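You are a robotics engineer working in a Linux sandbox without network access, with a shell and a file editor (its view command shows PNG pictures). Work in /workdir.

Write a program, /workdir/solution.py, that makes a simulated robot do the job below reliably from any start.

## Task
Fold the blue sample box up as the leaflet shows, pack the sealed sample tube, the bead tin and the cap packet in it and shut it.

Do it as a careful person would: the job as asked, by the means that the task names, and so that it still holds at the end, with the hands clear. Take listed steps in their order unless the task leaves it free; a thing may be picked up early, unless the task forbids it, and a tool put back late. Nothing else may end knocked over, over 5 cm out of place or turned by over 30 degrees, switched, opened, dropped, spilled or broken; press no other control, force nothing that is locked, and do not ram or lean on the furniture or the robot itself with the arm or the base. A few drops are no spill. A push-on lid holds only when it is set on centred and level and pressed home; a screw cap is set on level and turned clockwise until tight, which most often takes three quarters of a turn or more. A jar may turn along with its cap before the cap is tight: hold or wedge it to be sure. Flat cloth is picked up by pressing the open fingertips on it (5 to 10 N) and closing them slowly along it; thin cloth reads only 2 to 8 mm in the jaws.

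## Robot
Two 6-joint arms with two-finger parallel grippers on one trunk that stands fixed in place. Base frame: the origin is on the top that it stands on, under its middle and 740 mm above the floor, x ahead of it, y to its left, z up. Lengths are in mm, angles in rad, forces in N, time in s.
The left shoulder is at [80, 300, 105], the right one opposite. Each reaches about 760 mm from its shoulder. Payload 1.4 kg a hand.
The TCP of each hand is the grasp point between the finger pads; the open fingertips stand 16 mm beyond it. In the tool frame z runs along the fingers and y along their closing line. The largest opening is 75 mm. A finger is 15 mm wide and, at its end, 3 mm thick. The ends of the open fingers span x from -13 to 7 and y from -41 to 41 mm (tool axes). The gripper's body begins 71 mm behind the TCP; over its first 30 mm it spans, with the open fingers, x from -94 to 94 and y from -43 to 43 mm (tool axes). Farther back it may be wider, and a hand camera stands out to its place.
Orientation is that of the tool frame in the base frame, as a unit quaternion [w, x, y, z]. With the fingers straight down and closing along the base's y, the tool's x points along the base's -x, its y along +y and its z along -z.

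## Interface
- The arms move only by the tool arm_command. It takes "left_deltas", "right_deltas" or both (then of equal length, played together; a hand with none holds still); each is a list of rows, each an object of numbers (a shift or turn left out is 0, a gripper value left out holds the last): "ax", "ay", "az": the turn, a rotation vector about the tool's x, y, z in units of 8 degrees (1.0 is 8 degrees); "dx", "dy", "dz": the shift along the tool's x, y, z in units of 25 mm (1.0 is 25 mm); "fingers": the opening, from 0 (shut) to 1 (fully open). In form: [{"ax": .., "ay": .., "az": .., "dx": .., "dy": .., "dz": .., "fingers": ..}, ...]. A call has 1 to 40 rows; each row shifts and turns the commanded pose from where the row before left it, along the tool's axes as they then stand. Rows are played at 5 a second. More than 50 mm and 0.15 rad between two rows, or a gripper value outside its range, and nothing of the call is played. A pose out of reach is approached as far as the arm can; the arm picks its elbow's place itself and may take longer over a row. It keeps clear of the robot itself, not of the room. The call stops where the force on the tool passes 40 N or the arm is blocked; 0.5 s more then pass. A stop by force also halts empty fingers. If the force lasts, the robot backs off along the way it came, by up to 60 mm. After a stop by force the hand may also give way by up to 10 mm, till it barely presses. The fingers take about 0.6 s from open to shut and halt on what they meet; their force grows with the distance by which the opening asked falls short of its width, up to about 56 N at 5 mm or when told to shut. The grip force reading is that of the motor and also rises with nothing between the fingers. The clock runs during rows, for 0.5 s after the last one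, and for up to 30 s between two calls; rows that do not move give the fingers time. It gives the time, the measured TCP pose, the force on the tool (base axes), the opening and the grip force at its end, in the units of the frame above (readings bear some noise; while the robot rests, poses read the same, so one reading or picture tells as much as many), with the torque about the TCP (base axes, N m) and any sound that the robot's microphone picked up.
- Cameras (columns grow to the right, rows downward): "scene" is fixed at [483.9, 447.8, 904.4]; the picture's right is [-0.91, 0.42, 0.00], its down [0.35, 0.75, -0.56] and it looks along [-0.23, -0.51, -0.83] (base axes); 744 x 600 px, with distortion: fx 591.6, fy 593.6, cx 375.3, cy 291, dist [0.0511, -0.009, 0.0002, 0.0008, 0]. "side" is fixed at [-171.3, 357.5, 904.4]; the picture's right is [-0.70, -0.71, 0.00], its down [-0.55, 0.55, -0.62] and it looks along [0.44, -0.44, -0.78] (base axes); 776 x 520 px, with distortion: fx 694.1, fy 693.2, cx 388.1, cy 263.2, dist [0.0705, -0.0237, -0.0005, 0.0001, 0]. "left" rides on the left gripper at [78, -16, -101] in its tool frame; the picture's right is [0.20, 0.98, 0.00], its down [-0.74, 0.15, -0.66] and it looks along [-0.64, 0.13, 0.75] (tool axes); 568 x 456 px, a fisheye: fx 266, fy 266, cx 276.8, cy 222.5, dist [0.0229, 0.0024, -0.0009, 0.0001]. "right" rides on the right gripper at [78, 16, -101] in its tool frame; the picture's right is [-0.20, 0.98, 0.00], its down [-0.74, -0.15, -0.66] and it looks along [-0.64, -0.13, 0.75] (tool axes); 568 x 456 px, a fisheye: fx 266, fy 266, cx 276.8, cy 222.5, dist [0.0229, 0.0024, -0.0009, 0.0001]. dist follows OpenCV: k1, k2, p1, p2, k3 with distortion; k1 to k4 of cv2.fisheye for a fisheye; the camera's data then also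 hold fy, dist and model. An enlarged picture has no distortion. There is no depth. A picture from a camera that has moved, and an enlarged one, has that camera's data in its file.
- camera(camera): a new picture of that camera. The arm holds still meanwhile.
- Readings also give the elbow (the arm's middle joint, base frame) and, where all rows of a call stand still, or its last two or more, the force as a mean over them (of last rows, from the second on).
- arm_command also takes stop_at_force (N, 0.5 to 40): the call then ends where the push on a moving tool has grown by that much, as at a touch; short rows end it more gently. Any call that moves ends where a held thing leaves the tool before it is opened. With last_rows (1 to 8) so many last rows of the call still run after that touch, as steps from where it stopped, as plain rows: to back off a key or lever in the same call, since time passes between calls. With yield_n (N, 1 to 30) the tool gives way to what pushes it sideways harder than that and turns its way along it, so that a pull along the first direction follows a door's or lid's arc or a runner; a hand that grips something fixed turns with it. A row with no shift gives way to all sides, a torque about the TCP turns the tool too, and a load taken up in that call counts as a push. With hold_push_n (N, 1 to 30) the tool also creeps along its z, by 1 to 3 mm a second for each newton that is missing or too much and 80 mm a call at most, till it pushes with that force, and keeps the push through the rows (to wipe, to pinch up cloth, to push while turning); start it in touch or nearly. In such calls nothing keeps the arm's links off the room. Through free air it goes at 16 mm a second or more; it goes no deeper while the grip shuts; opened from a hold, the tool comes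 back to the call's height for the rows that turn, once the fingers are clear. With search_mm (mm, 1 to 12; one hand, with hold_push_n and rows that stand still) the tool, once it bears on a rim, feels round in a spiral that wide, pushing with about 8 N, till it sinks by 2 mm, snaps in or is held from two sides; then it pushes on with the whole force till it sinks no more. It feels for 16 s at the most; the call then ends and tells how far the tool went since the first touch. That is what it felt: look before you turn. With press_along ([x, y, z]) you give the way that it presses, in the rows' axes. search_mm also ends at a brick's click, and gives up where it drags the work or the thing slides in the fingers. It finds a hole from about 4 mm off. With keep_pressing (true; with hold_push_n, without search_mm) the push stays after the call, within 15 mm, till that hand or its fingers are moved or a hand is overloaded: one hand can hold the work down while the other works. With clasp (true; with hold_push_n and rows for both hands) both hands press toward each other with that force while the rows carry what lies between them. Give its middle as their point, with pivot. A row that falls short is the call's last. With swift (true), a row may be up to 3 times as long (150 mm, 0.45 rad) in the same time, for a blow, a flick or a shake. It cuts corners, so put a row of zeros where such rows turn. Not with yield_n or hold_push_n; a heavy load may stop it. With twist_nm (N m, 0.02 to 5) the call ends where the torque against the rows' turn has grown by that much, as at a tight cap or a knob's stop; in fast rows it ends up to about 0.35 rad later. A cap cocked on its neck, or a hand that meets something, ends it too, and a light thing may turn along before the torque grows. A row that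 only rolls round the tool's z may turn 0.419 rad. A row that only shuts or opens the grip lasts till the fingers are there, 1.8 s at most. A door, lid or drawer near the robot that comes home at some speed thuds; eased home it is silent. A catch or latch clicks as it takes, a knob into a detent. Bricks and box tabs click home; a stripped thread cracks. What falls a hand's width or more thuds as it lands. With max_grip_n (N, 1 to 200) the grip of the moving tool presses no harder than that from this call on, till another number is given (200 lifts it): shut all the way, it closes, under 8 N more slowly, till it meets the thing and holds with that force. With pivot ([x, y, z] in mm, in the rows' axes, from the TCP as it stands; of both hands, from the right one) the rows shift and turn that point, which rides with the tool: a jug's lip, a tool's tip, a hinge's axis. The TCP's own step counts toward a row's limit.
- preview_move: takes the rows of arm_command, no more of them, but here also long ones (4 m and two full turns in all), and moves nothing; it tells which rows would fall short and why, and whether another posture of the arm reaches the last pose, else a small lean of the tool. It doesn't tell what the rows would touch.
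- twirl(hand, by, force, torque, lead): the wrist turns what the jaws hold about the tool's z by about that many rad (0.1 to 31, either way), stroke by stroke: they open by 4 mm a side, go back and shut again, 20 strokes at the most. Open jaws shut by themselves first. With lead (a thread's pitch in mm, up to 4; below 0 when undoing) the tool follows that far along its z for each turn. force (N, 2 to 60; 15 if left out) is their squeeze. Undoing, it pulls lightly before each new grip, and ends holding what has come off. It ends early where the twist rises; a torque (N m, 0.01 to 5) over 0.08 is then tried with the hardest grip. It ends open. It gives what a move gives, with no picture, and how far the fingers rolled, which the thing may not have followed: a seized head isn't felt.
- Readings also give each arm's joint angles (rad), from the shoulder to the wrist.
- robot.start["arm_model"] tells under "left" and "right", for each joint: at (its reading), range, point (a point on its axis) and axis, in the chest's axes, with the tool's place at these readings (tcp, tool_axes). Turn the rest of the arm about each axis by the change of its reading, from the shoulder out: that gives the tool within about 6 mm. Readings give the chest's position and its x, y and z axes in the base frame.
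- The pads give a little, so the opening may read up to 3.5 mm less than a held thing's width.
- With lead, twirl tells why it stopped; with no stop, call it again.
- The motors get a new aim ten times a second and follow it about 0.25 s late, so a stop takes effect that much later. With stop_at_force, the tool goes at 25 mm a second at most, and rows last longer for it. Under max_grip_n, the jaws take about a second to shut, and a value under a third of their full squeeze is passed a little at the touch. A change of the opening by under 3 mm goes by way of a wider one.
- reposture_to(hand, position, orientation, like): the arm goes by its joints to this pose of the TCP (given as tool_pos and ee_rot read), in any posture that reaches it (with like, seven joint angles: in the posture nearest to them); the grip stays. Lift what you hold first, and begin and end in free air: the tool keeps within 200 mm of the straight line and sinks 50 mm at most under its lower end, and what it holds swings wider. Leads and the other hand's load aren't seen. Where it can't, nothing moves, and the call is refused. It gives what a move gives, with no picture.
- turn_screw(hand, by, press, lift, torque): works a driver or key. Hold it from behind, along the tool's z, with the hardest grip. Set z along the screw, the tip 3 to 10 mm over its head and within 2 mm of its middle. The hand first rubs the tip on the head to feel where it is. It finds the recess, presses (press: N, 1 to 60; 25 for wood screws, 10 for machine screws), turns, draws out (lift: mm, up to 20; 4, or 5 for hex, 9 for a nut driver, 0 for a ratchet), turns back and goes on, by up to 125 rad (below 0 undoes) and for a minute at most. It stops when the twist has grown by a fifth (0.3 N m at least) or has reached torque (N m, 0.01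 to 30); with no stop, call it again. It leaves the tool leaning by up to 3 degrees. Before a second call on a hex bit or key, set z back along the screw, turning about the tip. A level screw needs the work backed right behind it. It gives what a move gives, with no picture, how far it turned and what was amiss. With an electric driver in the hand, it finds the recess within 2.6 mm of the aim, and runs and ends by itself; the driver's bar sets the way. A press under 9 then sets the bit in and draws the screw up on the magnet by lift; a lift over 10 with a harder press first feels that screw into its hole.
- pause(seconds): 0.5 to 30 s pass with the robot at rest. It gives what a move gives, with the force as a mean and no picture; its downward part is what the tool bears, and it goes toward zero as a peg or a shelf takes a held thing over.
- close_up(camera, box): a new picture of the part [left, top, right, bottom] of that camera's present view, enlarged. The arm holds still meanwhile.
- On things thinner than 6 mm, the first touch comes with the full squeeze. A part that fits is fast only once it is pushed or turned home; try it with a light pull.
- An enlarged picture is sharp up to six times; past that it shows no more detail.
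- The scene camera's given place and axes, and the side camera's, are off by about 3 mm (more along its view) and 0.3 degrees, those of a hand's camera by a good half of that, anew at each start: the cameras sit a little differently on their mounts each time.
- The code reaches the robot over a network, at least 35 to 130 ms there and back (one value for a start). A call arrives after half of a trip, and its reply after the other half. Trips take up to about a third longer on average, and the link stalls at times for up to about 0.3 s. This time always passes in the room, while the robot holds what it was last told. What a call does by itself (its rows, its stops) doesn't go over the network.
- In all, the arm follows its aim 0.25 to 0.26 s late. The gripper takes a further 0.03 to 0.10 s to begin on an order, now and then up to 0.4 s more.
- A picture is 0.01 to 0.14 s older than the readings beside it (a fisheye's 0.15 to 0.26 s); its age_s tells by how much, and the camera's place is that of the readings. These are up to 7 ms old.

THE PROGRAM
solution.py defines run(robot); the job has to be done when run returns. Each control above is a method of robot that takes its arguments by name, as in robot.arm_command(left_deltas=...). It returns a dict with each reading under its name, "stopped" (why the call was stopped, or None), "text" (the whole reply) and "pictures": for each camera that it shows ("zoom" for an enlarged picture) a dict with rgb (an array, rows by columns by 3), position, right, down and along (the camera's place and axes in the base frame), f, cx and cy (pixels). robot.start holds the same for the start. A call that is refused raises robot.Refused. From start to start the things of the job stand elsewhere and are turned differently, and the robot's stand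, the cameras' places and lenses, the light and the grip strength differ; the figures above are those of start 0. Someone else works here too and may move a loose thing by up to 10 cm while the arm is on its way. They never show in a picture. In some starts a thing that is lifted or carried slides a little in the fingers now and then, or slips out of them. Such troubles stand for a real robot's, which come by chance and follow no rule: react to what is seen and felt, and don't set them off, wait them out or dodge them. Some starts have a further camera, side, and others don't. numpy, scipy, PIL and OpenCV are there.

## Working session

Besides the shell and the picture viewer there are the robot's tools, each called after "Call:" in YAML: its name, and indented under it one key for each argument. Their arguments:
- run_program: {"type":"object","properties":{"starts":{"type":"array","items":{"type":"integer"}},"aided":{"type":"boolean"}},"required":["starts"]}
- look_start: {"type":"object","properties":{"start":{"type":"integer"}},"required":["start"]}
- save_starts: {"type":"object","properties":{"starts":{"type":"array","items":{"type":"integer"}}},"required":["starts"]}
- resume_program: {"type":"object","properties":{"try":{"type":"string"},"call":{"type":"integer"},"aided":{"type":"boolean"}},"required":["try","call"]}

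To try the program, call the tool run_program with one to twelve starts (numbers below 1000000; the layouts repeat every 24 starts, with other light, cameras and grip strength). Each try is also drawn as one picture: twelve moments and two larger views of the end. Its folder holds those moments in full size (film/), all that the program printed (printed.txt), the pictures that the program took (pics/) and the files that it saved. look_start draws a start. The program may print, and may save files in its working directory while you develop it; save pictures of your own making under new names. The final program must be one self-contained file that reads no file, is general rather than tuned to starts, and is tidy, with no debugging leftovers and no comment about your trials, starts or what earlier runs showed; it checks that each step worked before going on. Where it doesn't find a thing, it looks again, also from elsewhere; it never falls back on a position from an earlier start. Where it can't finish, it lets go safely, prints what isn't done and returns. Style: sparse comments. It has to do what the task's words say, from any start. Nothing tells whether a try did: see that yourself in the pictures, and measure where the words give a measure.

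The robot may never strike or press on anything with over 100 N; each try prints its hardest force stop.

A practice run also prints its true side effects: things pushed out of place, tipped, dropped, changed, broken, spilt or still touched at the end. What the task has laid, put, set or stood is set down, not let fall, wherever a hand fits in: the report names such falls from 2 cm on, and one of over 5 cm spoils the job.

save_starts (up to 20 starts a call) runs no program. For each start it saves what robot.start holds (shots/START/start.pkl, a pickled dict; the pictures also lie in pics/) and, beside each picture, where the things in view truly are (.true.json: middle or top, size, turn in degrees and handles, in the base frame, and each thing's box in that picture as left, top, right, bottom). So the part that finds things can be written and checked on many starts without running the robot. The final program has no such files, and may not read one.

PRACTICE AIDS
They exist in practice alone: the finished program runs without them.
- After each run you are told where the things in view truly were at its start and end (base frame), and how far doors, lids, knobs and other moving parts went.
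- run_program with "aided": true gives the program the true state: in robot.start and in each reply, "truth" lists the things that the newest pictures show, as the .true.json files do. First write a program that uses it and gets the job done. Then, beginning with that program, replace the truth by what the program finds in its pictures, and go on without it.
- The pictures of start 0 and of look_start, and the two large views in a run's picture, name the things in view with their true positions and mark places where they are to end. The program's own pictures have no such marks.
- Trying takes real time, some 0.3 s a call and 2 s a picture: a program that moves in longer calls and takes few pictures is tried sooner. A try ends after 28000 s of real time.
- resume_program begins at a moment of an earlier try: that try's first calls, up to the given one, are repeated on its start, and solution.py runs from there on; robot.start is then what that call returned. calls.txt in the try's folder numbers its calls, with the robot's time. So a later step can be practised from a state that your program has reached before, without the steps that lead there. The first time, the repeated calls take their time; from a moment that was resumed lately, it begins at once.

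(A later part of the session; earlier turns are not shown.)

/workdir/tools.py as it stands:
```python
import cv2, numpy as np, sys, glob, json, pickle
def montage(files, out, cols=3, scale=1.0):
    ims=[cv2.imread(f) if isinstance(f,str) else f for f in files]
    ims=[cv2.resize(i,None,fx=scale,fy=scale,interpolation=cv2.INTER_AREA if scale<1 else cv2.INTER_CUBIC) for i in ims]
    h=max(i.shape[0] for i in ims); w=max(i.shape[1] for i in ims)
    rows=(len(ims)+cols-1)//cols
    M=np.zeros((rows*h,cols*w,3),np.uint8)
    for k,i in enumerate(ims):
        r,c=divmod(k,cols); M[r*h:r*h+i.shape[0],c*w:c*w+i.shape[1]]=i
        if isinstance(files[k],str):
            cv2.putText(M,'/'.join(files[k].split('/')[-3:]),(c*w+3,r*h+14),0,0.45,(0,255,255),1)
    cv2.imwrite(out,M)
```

View /workdir/tmp/a.png

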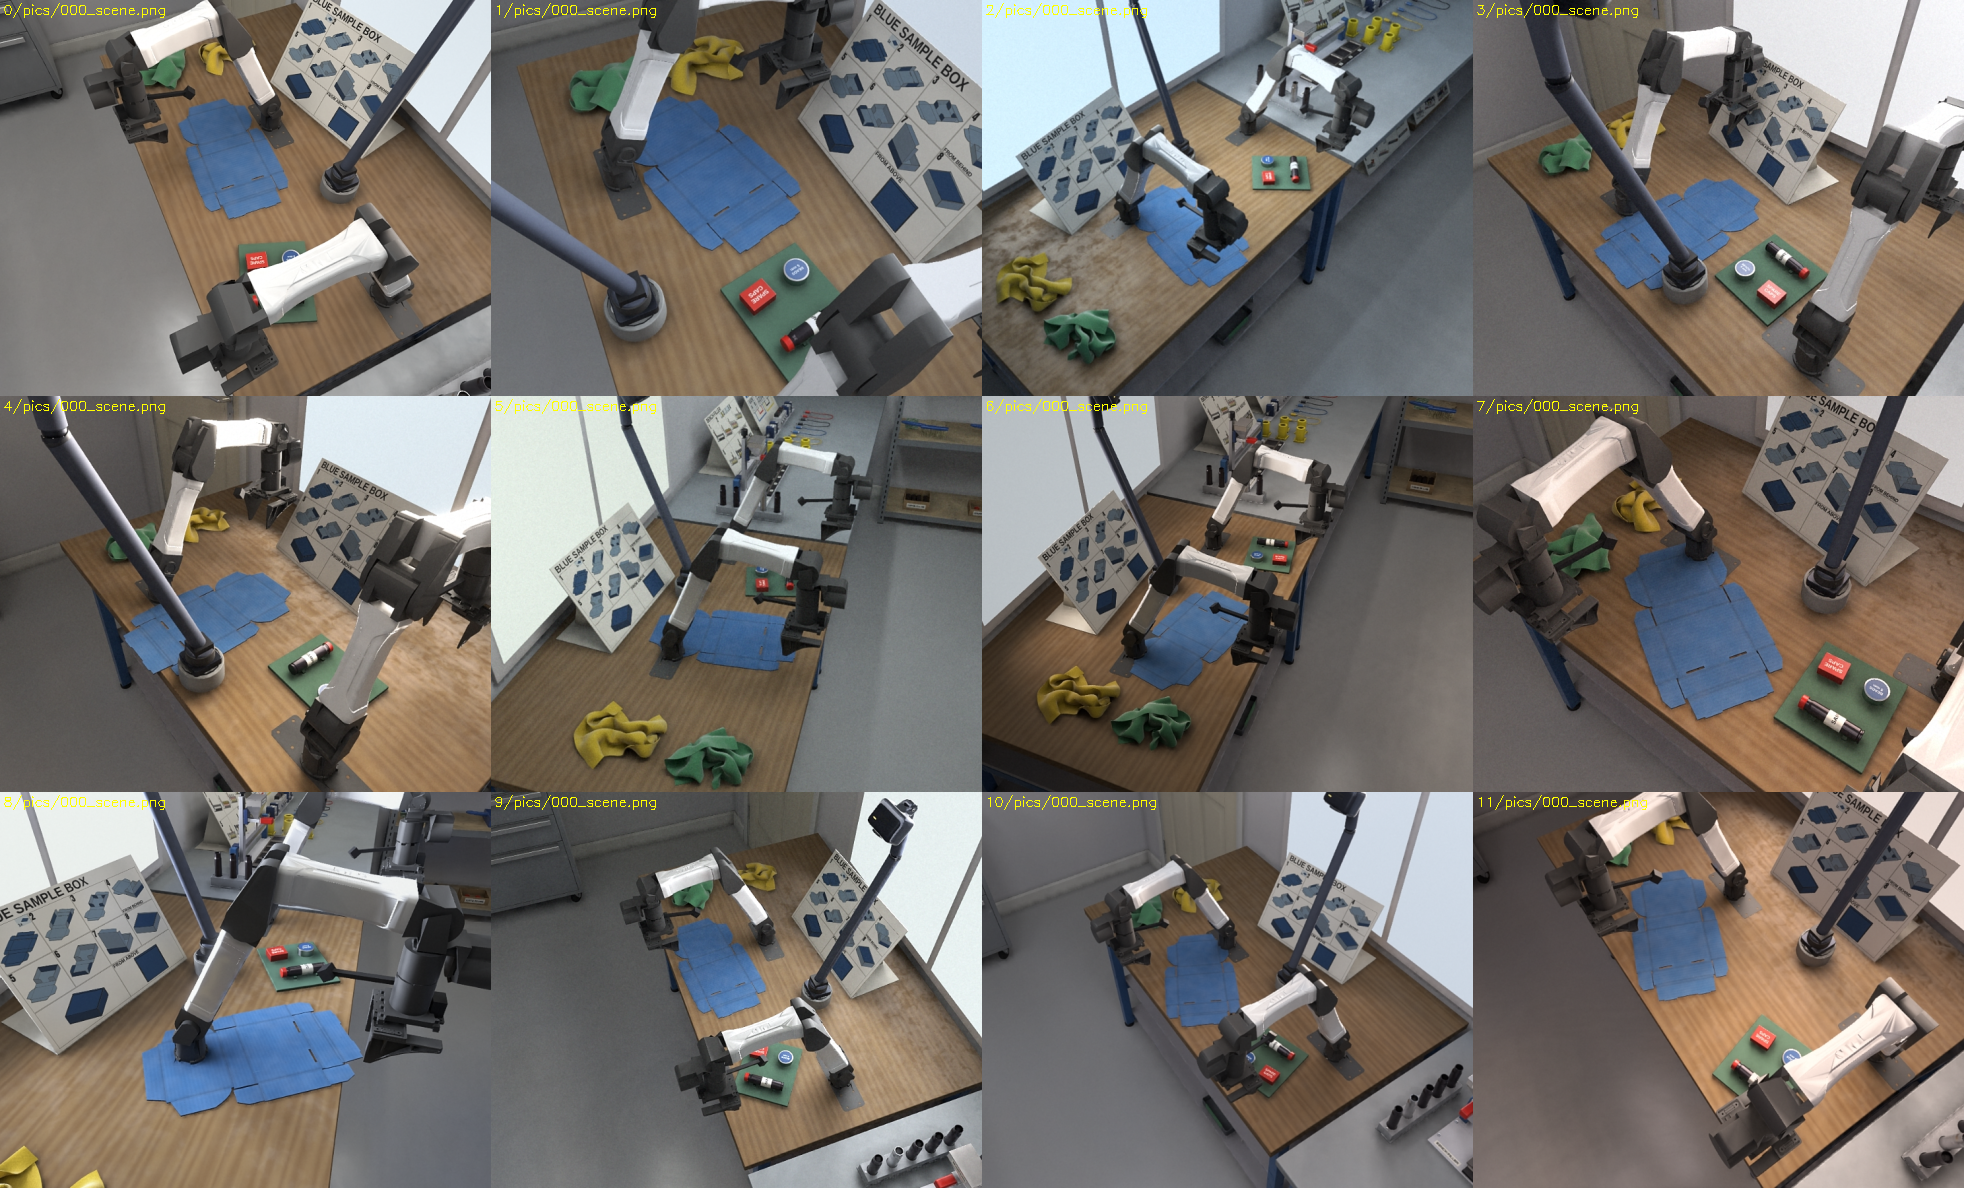

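View /workdir/tmp/b.png

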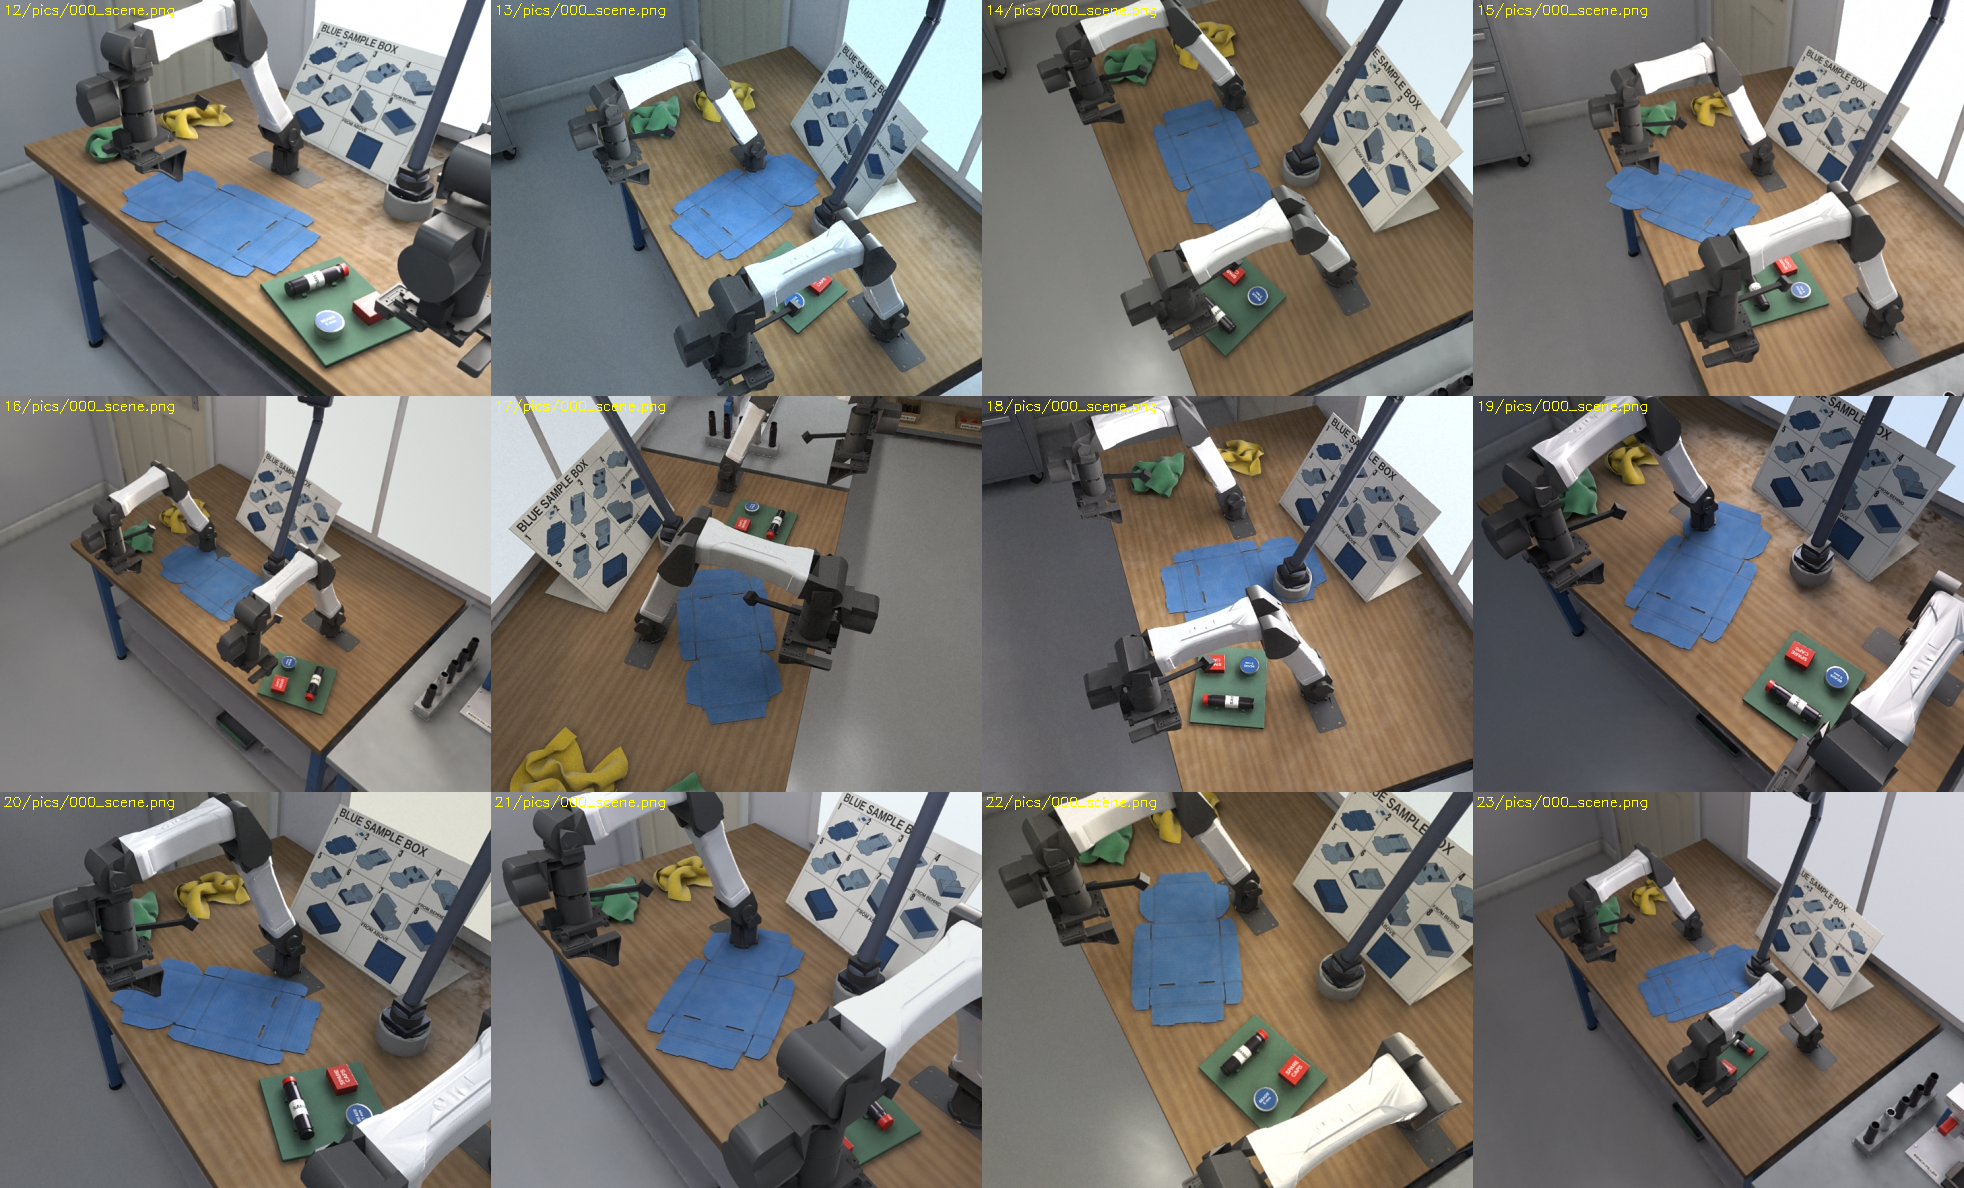

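```bash
cd /workdir; cat > solution.py <<'E'
def run(robot):
    for cam, box in [("scene",[450,40,650,200]),("scene",[560,80,744,240]),("scene",[440,130,640,290]),("scene",[440,30,744,290]),("scene",[170,240,490,430]),("scene",[330,290,490,420]),("scene",[170,240,330,380])]:
        r=robot.close_up(camera=cam, box=box)
        p=r["pictures"]["zoom"]
        print(r["text"][:300], {k:(v if k!='rgb' else v.shape) for k,v in p.items()})
E
```

```text
(no output)
```

Call:
run_program:
  starts: [12]
  aided: true

```text
start 12: the program ran to its end; ended at 1 s after 7 calls; force stops 0; side effects: none; picture: runs/003_start12/film.png
truly, at the start (base frame, mm): blue sample box middle [309.0, -206.0, 2.0], turned -172.0 degrees; sealed sample tube middle [333.0, 35.0, 21.0], turned 164.0 degrees; blue sample box inside top [309.0, -208.0, 3.0], turned -172.0 degrees; bead tin middle [399.0, 116.0, 18.0], turned 164.0 degrees; cap packet middle [318.0, 139.0, 18.0], turned 168.0 degrees; blue sample box left back ear middle [424.0, -281.0, 2.0], turned to 0.0 degrees (shut 90.0, open 0.0); blue sample box back wall middle [322.0, -296.0, 2.0], turned to -0.0 degrees (shut 90.0, open 0.0); blue sample box left lid wing middle [427.0, -370.0, 2.0], turned to 0.0 degrees (shut 90.0, open 0.0); blue sample box lid middle [335.0, -381.0, 2.0], turned to 0.0 degrees (shut 90.0, open 0.0); blue sample box left side middle [411.0, -192.0, 2.0], turned to 0.0 degrees (shut 90.0, open 0.0); blue sample box lid flap middle [346.0, -461.0, 2.0], turned to 0.0 degrees (shut 90.0, open 0.0); blue sample box right back ear middle [220.0, -311.0, 2.0], turned to 0.0 degrees (shut 90.0, open 0.0); blue sample box right lid wing middle [243.0, -397.0, 2.0],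 turned to 0.0 degrees (shut 90.0, open 0.0); blue sample box left front ear middle [398.0, -100.0, 2.0], turned to -0.0 degrees (shut 90.0, open 0.0); blue sample box right side middle [207.0, -221.0, 2.0], turned to 0.0 degrees (shut 90.0, open 0.0); blue sample box front wall middle [296.0, -117.0, 2.0], turned to -0.0 degrees (shut 90.0, open 0.0)
truly, at the end (base frame, mm): blue sample box middle [309.0, -206.0, 2.0], turned -172.0 degrees; sealed sample tube middle [333.0, 35.0, 21.0], turned 164.0 degrees; blue sample box inside top [309.0, -208.0, 3.0], turned -172.0 degrees; bead tin middle [399.0, 116.0, 18.0], turned 164.0 degrees; cap packet middle [318.0, 139.0, 18.0], turned 168.0 degrees; blue sample box left back ear middle [424.0, -281.0, 2.0], turned to 0.0 degrees (shut 90.0, open 0.0); blue sample box back wall middle [322.0, -296.0, 2.0], turned to -0.0 degrees (shut 90.0, open 0.0); blue sample box left lid wing middle [427.0, -370.0, 2.0], turned to 0.0 degrees (shut 90.0, open 0.0); blue sample box lid middle [335.0, -381.0, 2.0], turned to 0.0 degrees (shut 90.0, open 0.0); blue sample box left side middle [411.0, -192.0, 2.0], turned to 0.0 degrees (shut 90.0, open 0.0); blue sample box lid flap middle [346.0, -461.0, 2.0], turned to 0.0 degrees (shut 90.0, open 0.0); blue sample box right back ear middle [220.0, -311.0, 2.0], turned to 0.0 degrees (shut 90.0, open 0.0); blue sample box right lid wing middle [243.0, -397.0, 2.0], turned to 0.0 degrees (shut 90.0, open 0.0); blue sample box left front ear middle [398.0, -100.0, 2.0], turned to -0.0 degrees (shut 90.0, open 0.0); blue sample box right side middle [207.0, -221.0, 2.0], turned to 0.0 degrees (shut 90.0, open 0.0); blue sample box front wall middle [296.0, -117.0, 2.0], turned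 to -0.0 degrees (shut 90.0, open 0.0)
truly, parts that move: blue sample box left back ear turns from 90 (shut) to 0 (open) degrees: 0 at the start, 0 to 0 on the way, 0 at the end; blue sample box back wall turns from 90 (shut) to 0 (open) degrees: -0 at the start, -0 to -0 on the way, -0 at the end; blue sample box left lid wing turns from 90 (shut) to 0 (open) degrees: 0 at the start, 0 to 0 on the way, 0 at the end; blue sample box lid turns from 90 (shut) to 0 (open) degrees: 0 at the start, 0 to 0 on the way, 0 at the end; blue sample box left side turns from 90 (shut) to 0 (open) degrees: 0 at the start, 0 to 0 on the way, 0 at the end; blue sample box lid flap turns from 90 (shut) to 0 (open) degrees: 0 at the start, 0 to 0 on the way, 0 at the end; blue sample box right back ear turns from 90 (shut) to 0 (open) degrees: 0 at the start, 0 to 0 on the way, 0 at the end; blue sample box right lid wing turns from 90 (shut) to 0 (open) degrees: 0 at the start, 0 to 0 on the way, 0 at the end
3.75 times; it has an f, cx and cy of its own {'position': array([907.8, 477.9, 632.5]), 'right': array([-0.7323,  0.681 ,  0.    ]), 'down': array([ 0.356 ,  0.3829, -0.8524]), 'along': array([-0.5805, -0.6243, -0.5228]), 'f': 3050.1, 'cx': -278.6, 'cy': 936.6, 'age_s': 0.051, 'rgb': (603, 744, 3)}
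3.80 times; it has an f, cx and cy of its own {'position': array([907.8, 477.9, 632.5]), 'right': array([-0.7323,  0.681 ,  0.    ]), 'down': array([ 0.356 ,  0.3829, -0.8524]), 'along': array([-0.5805, -0.6243, -0.5228]), 'f': 3090.2, 'cx': -669.0, 'cy': 793.8, 'age_s': 0.054, 'rgb': (603, 744, 3)}
3.75 times; it has an f, cx and cy of its own {'position': array([907.8, 477.9, 632.5]), 'right': array([-0.7323,  0.681 ,  0.    ]), 'down': array([ 0.356 ,  0.3829, -0.8524]), 'along': array([-0.5805, -0.6243, -0.5228]), 'f': 3048.8, 'cx': -242.0, 'cy': 603.0, 'age_s': 0.033, 'rgb': (603, 744, 3)}
2.34 times; it has an f, cx and cy of its own {'position': array([907.8, 477.9, 632.5]), 'right': array([-0.7323,  0.681 ,  0.    ]), 'down': array([ 0.356 ,  0.3829, -0.8524]), 'along': array([-0.5805, -0.6243, -0.5228]), 'f': 1903.0, 'cx': -129.7, 'cy': 605.1, 'age_s': 0.046, 'rgb': (603, 744, 3)}
2.33 times; it has an f, cx and cy of its own {'position': array([907.8, 477.9, 632.5]), 'right': array([-0.7323,  0.681 ,  0.    ]), 'down': array([ 0.356 ,  0.3829, -0.8524]), 'along': array([-0.5805, -0.6243, -0.5228]), 'f': 1895.9, 'cx': 477.1, 'cy': 199.4, 'age_s': 0.026, 'rgb': (603, 744, 3)}
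4.66 times; it has an f, cx and cy of its own {'position': array([907.8, 477.9, 632.5]), 'right': array([-0.7323,  0.681 ,  0.    ]), 'down': array([ 0.356 ,  0.3829, -0.8524]), 'along': array([-0.5805, -0.6243, -0.5228]), 'f': 3788.0, 'cx': 210.8, 'cy': 4.9, 'age_s': 0.029, 'rgb': (603, 744, 3)}
4.32 times; it has an f, cx and cy of its own {'position': array([907.8, 477.9, 632.5]), 'right': array([-0.7323,  0.681 ,  0.    ]), 'down': array([ 0.356 ,  0.3829, -0.8524]), 'along': array([-0.5805, -0.6243, -0.5228]), 'f': 3518.6, 'cx': 912.7, 'cy': 219.5, 'age_s': 0.042, 'rgb': (603, 744, 3)}
```

```bash
cd /workdir; ls -R runs/003_start12 | head -50; python3 -c "
from tools import *
f=sorted(glob.glob('runs/003_start12/pics/*zoom*.png'))
montage(f[:4],'tmp/a.png',2,1.2)
montage(f[4:],'tmp/b.png',2,1.2)"
```

```text
runs/003_start12:
calls.txt
film
film.png
pics
printed.txt
solution.py

runs/003_start12/film:
00_0s.png
01_0s.png
02_0s.png
03_0s.png
04_0s.png
05_0s.png
06_1s.png
07_1s.png
08_1s.png
09_1s.png
10_1s.png
11_1s.png

runs/003_start12/pics:
000_left.json
000_left.png
000_right.json
000_right.png
000_scene.json
000_scene.png
000_side.json
000_side.png
001_zoom.json
001_zoom.png
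002_zoom.json
002_zoom.png
003_zoom.json
003_zoom.png
004_zoom.json
004_zoom.png
005_zoom.json
005_zoom.png
006_zoom.json
006_zoom.png
007_zoom.json
007_zoom.png
```

View /workdir/tmp/a.png

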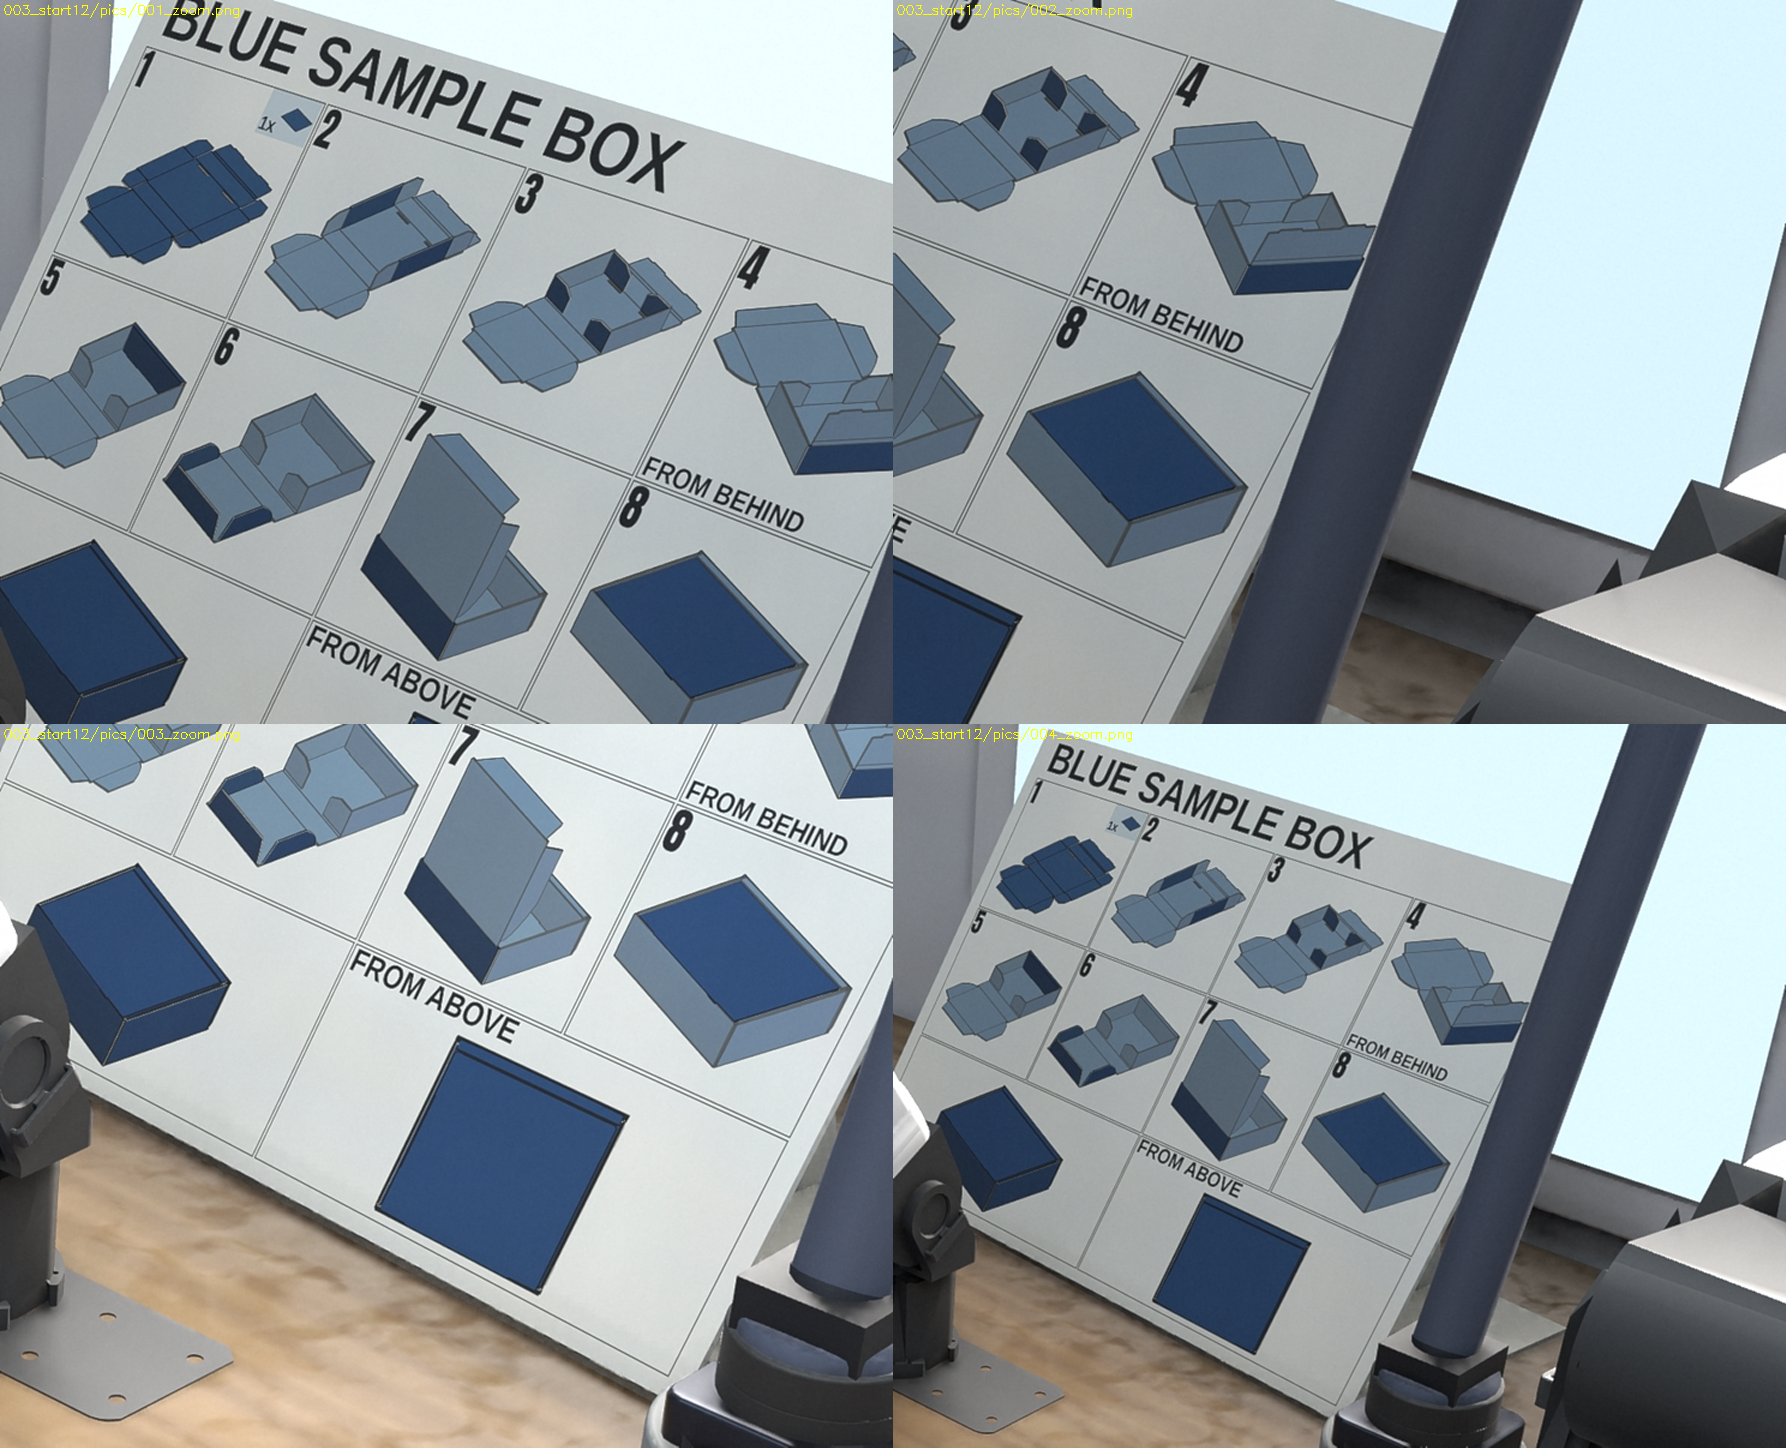

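View /workdir/tmp/b.png

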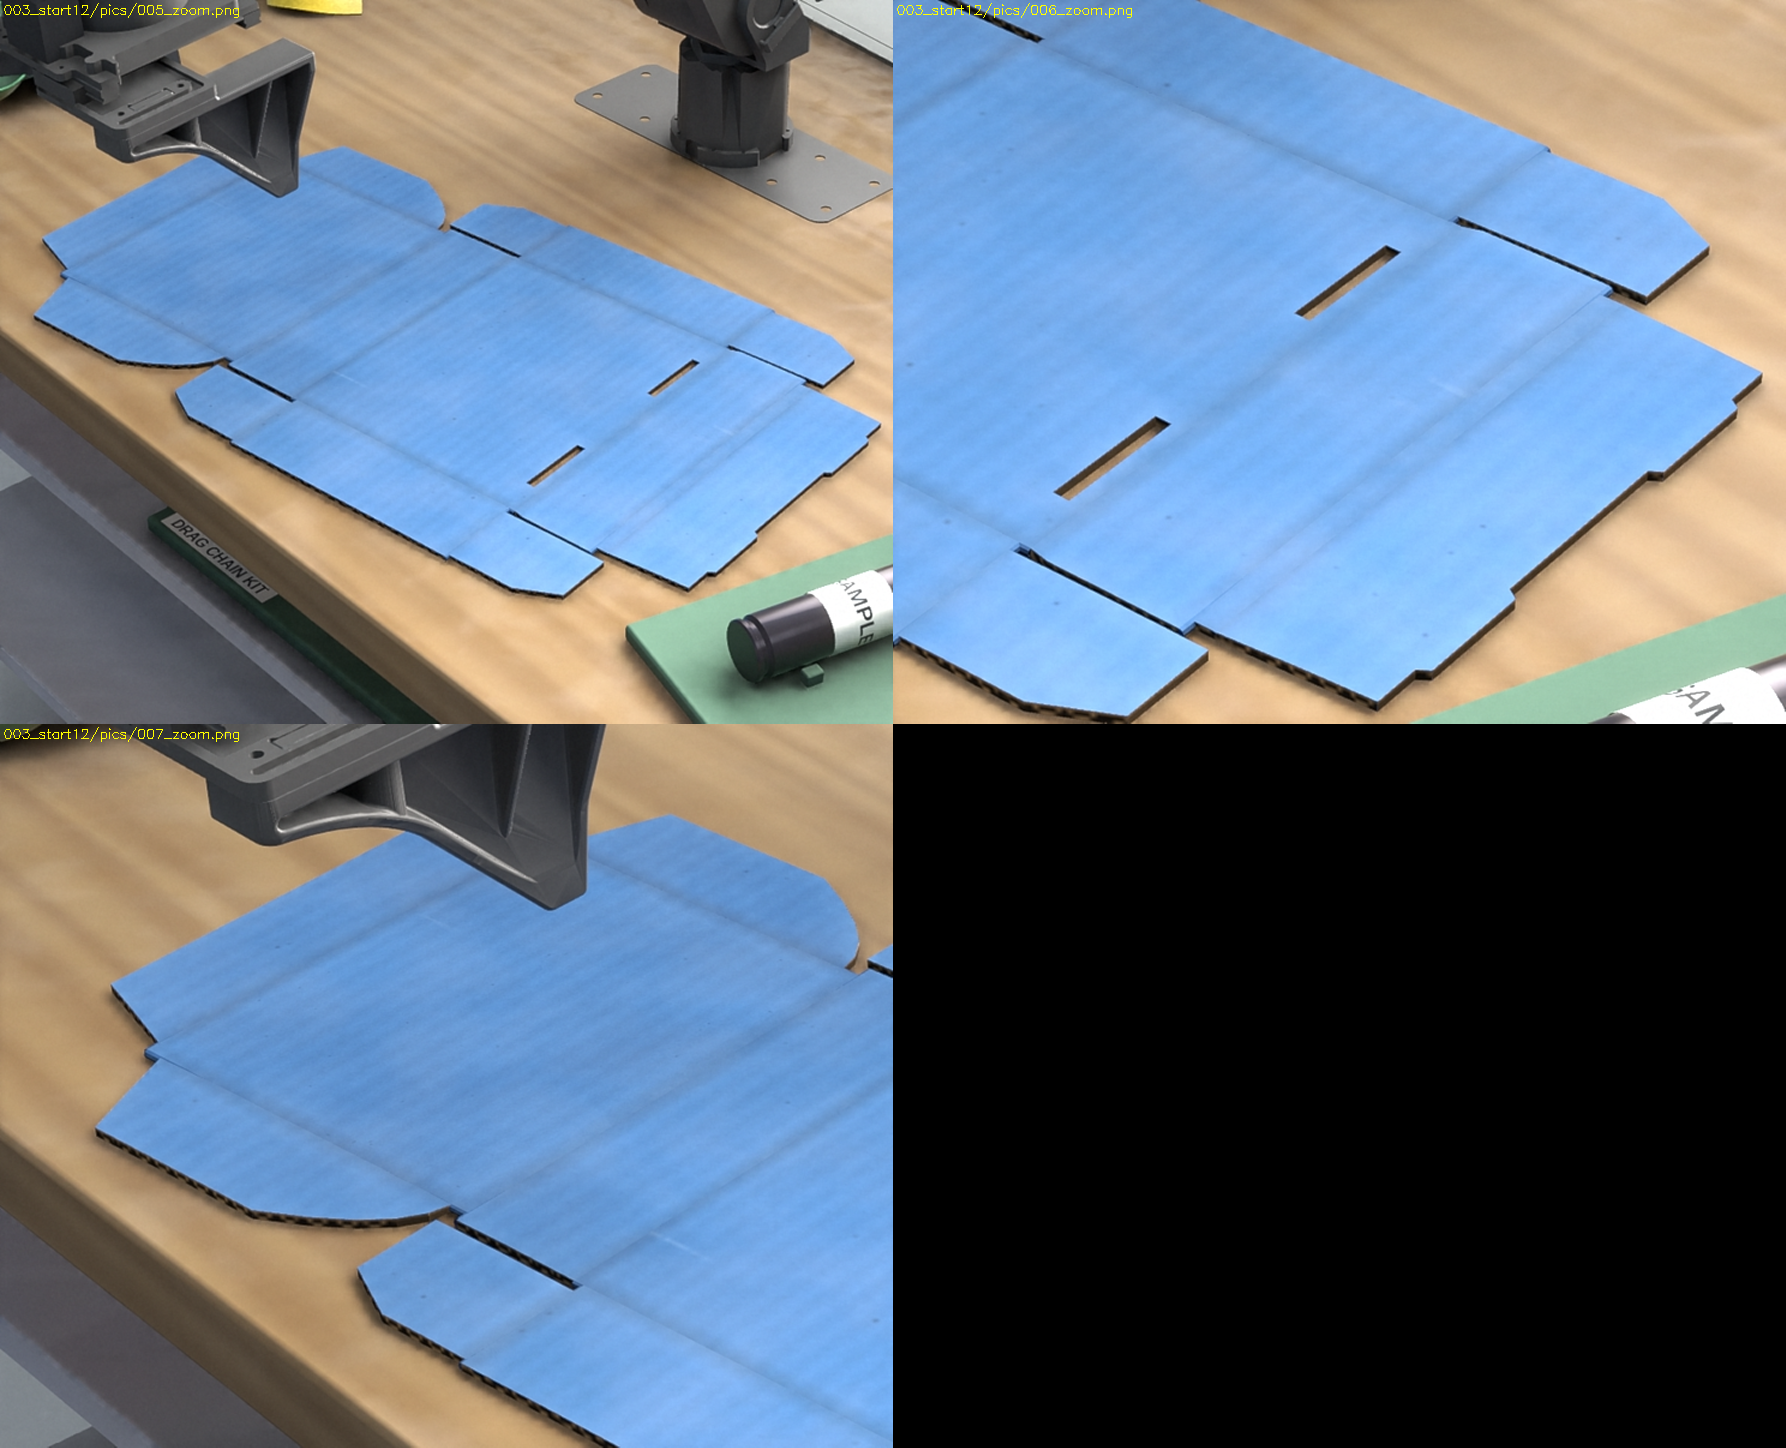

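```bash
cd /workdir; cat > tmp/geo.py <<'E'
import glob,json,numpy as np,collections
acc=collections.defaultdict(lambda: collections.defaultdict(list))
for i in range(24):
    T={}
    for f in glob.glob(f'shots/{i}/pics/*.true.json'):
        for t in json.load(open(f))['things']: T[t['name']]=t
    b=T['blue sample box']; c=np.array(b['centre']); a=np.radians(b['yaw'])
    # refine yaw from parts
    R=np.array([[np.cos(a),-np.sin(a),0],[np.sin(a),np.cos(a),0],[0,0,1]])
    for n,t in T.items():
        if n.startswith('blue sample box '):
            for k in ('centre','pivot','top'):
                if k in t: acc[n][k].append(R.T@(np.array(t[k])-c))
            if 'handles' in t: acc[n]['handle'].append(R.T@(np.array(t['handles'][0])-c))
            if 'axis' in t: acc[n]['axis'].append(R.T@np.array(t['axis']))
            if 'shut_open' in t: acc[n]['so'].append(t['shut_open'])
for n in sorted(acc):
    print(n[16:], {k:(np.round(np.mean(v,0),1).tolist(),len(v)) for k,v in acc[n].items()})
E
python3 tmp/geo.py; cat runs/003_start12/calls.txt; python3 -c "
from tools import *
for i in range(24):
    d=pickle.load(open(f'shots/{i}/start.pkl','rb'))
    print(i,[ (c,d['pictures'][c]['position'].round().tolist(),d['pictures'][c]['f']) for c in ('scene','side')], d['pictures']['left']['f'], d['pictures']['left']['cx'])
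"
```

```text
back wall {'centre': ([-0.1, 90.7, 0.0], 24), 'pivot': ([0.0, 69.1, 0.0], 24), 'axis': ([1.0, 0.0, 0.0], 24), 'so': ([90.0, 0.0], 24)}
front wall {'centre': ([0.1, -90.8, 0.0], 20), 'pivot': ([0.1, -69.1, 0.0], 20), 'axis': ([-1.0, -0.0, 0.0], 20), 'so': ([90.0, 0.0], 20)}
inner wall {'centre': ([0.4, -140.3, 0.0], 14), 'pivot': ([0.3, -118.9, 0.0], 14), 'handle': ([0.3, -153.4, 0.0], 14), 'axis': ([-1.0, -0.0, 0.0], 14), 'so': ([90.0, 0.0], 14)}
inside {'top': ([0.0, 1.6, 1.0], 24)}
left back ear {'centre': ([-102.9, 90.0, 0.0], 22), 'pivot': ([-103.7, 65.5, 0.0], 22), 'handle': ([-94.1, 108.0, 0.0], 22), 'axis': ([1.0, 0.0, 0.0], 22), 'so': ([90.0, 0.0], 22)}
left front ear {'centre': ([-102.8, -93.0, 0.0], 20), 'pivot': ([-103.5, -65.9, 0.0], 20), 'handle': ([-94.0, -113.9, 0.0], 20), 'axis': ([-1.0, -0.0, 0.0], 20), 'so': ([90.0, 0.0], 20)}
left lid wing {'centre': ([-93.0, 178.9, 0.0], 18), 'pivot': ([-77.0, 176.2, 0.0], 18), 'handle': ([-104.1, 188.4, 0.0], 18), 'axis': ([-0.0, 1.0, 0.0], 18), 'so': ([90.0, 0.0], 18)}
left side {'centre': ([-103.0, -0.3, 0.0], 20), 'pivot': ([-81.3, -0.0, 0.0], 20), 'axis': ([-0.0, 1.0, 0.0], 20), 'so': ([90.0, 0.0], 20)}
lid {'centre': ([-0.1, 176.3, 0.0], 16), 'pivot': ([0.2, 112.0, 0.0], 16), 'axis': ([1.0, 0.0, 0.0], 16), 'so': ([90.0, 0.0], 16)}
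lid flap {'centre': ([0.1, 257.1, 0.0], 13), 'pivot': ([0.0, 240.0, 0.0], 13), 'handle': ([-0.0, 267.0, 0.0], 13), 'axis': ([1.0, 0.0, 0.0], 13), 'so': ([90.0, 0.0], 13)}
right back ear {'centre': ([103.0, 90.4, 0.0], 9), 'pivot': ([103.9, 65.9, 0.0], 9), 'handle': ([98.7, 108.3, 0.0], 9), 'axis': ([1.0, 0.0, 0.0], 9), 'so': ([90.0, 0.0], 9)}
right front ear {'centre': ([103.1, -92.8, 0.0], 10), 'pivot': ([103.9, -65.6, 0.0], 10), 'handle': ([98.8, -113.7, 0.0], 10), 'axis': ([-1.0, -0.0, 0.0], 10), 'so': ([90.0, 0.0], 10)}
right lid wing {'centre': ([93.0, 179.0, 0.0], 11), 'pivot': ([76.9, 176.5, 0.0], 11), 'handle': ([103.8, 188.6, 0.0], 11), 'axis': ([0.0, -1.0, 0.0], 11), 'so': ([90.0, 0.0], 11)}
right side {'centre': ([103.1, 0.2, 0.0], 15), 'pivot': ([81.6, 0.2, 0.0], 15), 'axis': ([0.0, -1.0, 0.0], 15), 'so': ([90.0, 0.0], 15)}
wall top {'centre': ([0.4, -115.7, 0.0], 15), 'pivot': ([0.2, -112.2, 0.0], 15), 'axis': ([-1.0, -0.0, 0.0], 15), 'so': ([90.0, 0.0], 15)}
1 0.1 s close_up
2 0.1 s close_up
3 0.2 s close_up
4 0.3 s close_up
5 0.4 s close_up
6 0.5 s close_up
7 0.5 s close_up
0 [('scene', [484.0, 448.0, 904.0], 591.6), ('side', [-171.0, 358.0, 904.0], 694.1)] 266.0 276.8
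1 [('scene', [1.0, -437.0, 864.0], 813.6), ('side', [617.0, 1099.0, 1421.0], 694.1)] 266.0 276.8
2 [('scene', [1069.0, -965.0, 1325.0], 813.6), ('side', [480.0, -690.0, 810.0], 548.8)] 266.0 276.8
3 [('scene', [-353.0, -472.0, 780.0], 639.1), ('side', [-749.0, -879.0, 1270.0], 694.1)] 266.0 276.8
4 [('scene', [-283.0, -533.0, 709.0], 615.1), ('side', [-300.0, 794.0, 982.0], 694.1)] 266.0 276.8
5 [('scene', [580.0, -1353.0, 1075.0], 813.6), ('side', [1307.0, -1431.0, 1382.0], 694.1)] 266.0 276.8
6 [('scene', [750.0, -1249.0, 1190.0], 813.6), ('side', [958.0, 693.0, 980.0], 694.1)] 266.0 276.8
7 [('scene', [674.0, 244.0, 827.0], 744.0), ('side', [1084.0, 488.0, 1407.0], 694.1)] 266.0 276.8
8 [('scene', [340.0, -839.0, 625.0], 613.8), ('side', [498.0, -1470.0, 997.0], 694.1)] 266.0 276.8
9 [('scene', [595.0, 918.0, 1469.0], 813.6), ('side', [443.0, 514.0, 849.0], 587.6)] 266.0 276.8
10 [('scene', [873.0, 938.0, 1371.0], 813.6), ('side', [335.0, 592.0, 844.0], 612.1)] 266.0 276.8
11 [('scene', [547.0, 345.0, 947.0], 600.1), ('side', [867.0, 836.0, 1437.0], 694.1)] 266.0 276.8
12 [('scene', [908.0, 478.0, 632.0], 813.6), ('side', [1164.0, 712.0, 1404.0], 694.1)] 266.0 276.8
13 [('scene', [636.0, 686.0, 1087.0], 813.6), ('side', [441.0, -1399.0, 1040.0], 694.1)] 266.0 276.8
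14 [('scene', [515.0, 689.0, 1195.0], 813.6), ('side', [773.0, -1089.0, 1326.0], 694.1)] 266.0 276.8
15 [('scene', [659.0, 832.0, 1017.0], 813.6), ('side', [950.0, 1463.0, 1588.0], 694.1)] 266.0 276.8
16 [('scene', [1076.0, 919.0, 1358.0], 813.6), ('side', [972.0, -1612.0, 1435.0], 694.1)] 266.0 276.8
17 [('scene', [409.0, -677.0, 850.0], 560.3), ('side', [604.0, -1290.0, 1263.0], 694.1)] 266.0 276.8
18 [('scene', [419.0, 747.0, 1178.0], 813.6), ('side', [610.0, -349.0, 901.0], 673.5)] 266.0 276.8
19 [('scene', [634.0, 282.0, 860.0], 674.4), ('side', [998.0, 555.0, 1456.0], 694.1)] 266.0 276.8
20 [('scene', [659.0, 454.0, 803.0], 813.6), ('side', [998.0, 892.0, 1308.0], 694.1)] 266.0 276.8
21 [('scene', [684.0, 488.0, 726.0], 795.5), ('side', [-254.0, -562.0, 730.0], 483.6)] 266.0 276.8
22 [('scene', [482.0, 350.0, 898.0], 700.7), ('side', [856.0, 1009.0, 1203.0], 694.1)] 266.0 276.8
23 [('scene', [842.0, 868.0, 1389.0], 813.6), ('side', [356.0, 554.0, 825.0], 638.1)] 266.0 276.8
```

```bash
cd /workdir; cat >> tools.py <<'E'
def load(png):
    c=json.load(open(png[:-4]+'.json'))
    for k in ('position','right','down','along'): c[k]=np.array(c[k],float)
    c['rgb']=cv2.imread(png)[:,:,::-1].copy()
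    return c
def project(c,P):
    P=np.asarray(P,float)-c['position']
    x,y,z=P@c['right'],P@c['down'],P@c['along']
    fy=c.get('fy',c['f']); m=c.get('model')
    if m=='fisheye':
        r=np.hypot(x,y)+1e-9; t=np.arctan2(r,z); k=c['dist']
        d=t*(1+k[0]*t**2+k[1]*t**4+k[2]*t**6+k[3]*t**8)
        u,v=d*x/r,d*y/r
    else:
        u,v=x/z,y/z
        if m=='radial':
            k1,k2,p1,p2,k3=c['dist']; r2=u*u+v*v; g=1+k1*r2+k2*r2**2+k3*r2**3
            u,v=u*g+2*p1*u*v+p2*(r2+2*u*u), v*g+p1*(r2+2*v*v)+2*p2*u*v
    return np.stack([c['f']*u+c['cx'],fy*v+c['cy']],-1)
def rectify(c,centre,yaw,xr,yr,z,res):
    xs=np.arange(xr[0],xr[1],1/res); ys=np.arange(yr[1],yr[0],-1/res)
    X,Y=np.meshgrid(xs,ys); a=np.radians(yaw)
    P=np.stack([centre[0]+X*np.cos(a)-Y*np.sin(a),centre[1]+X*np.sin(a)+Y*np.cos(a),X*0+z],-1)
    uv=project(c,P).astype(np.float32)
    return cv2.remap(c['rgb'],uv[...,0],uv[...,1],cv2.INTER_CUBIC)
E
cat > solution.py <<'E'
import numpy as np
def run(robot):
    for t in robot.start["truth"]: print(t)
    for cam, box in [("scene",[200,110,400,270]),("scene",[200,220,400,380])]:
        r=robot.close_up(camera=cam, box=box)
    r=robot.close_up(camera="right", box=[150,120,420,380])
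    r=robot.preview_move(right_deltas=[{"dx":4}])
    print(r)
E
```

```text
(no output)
```

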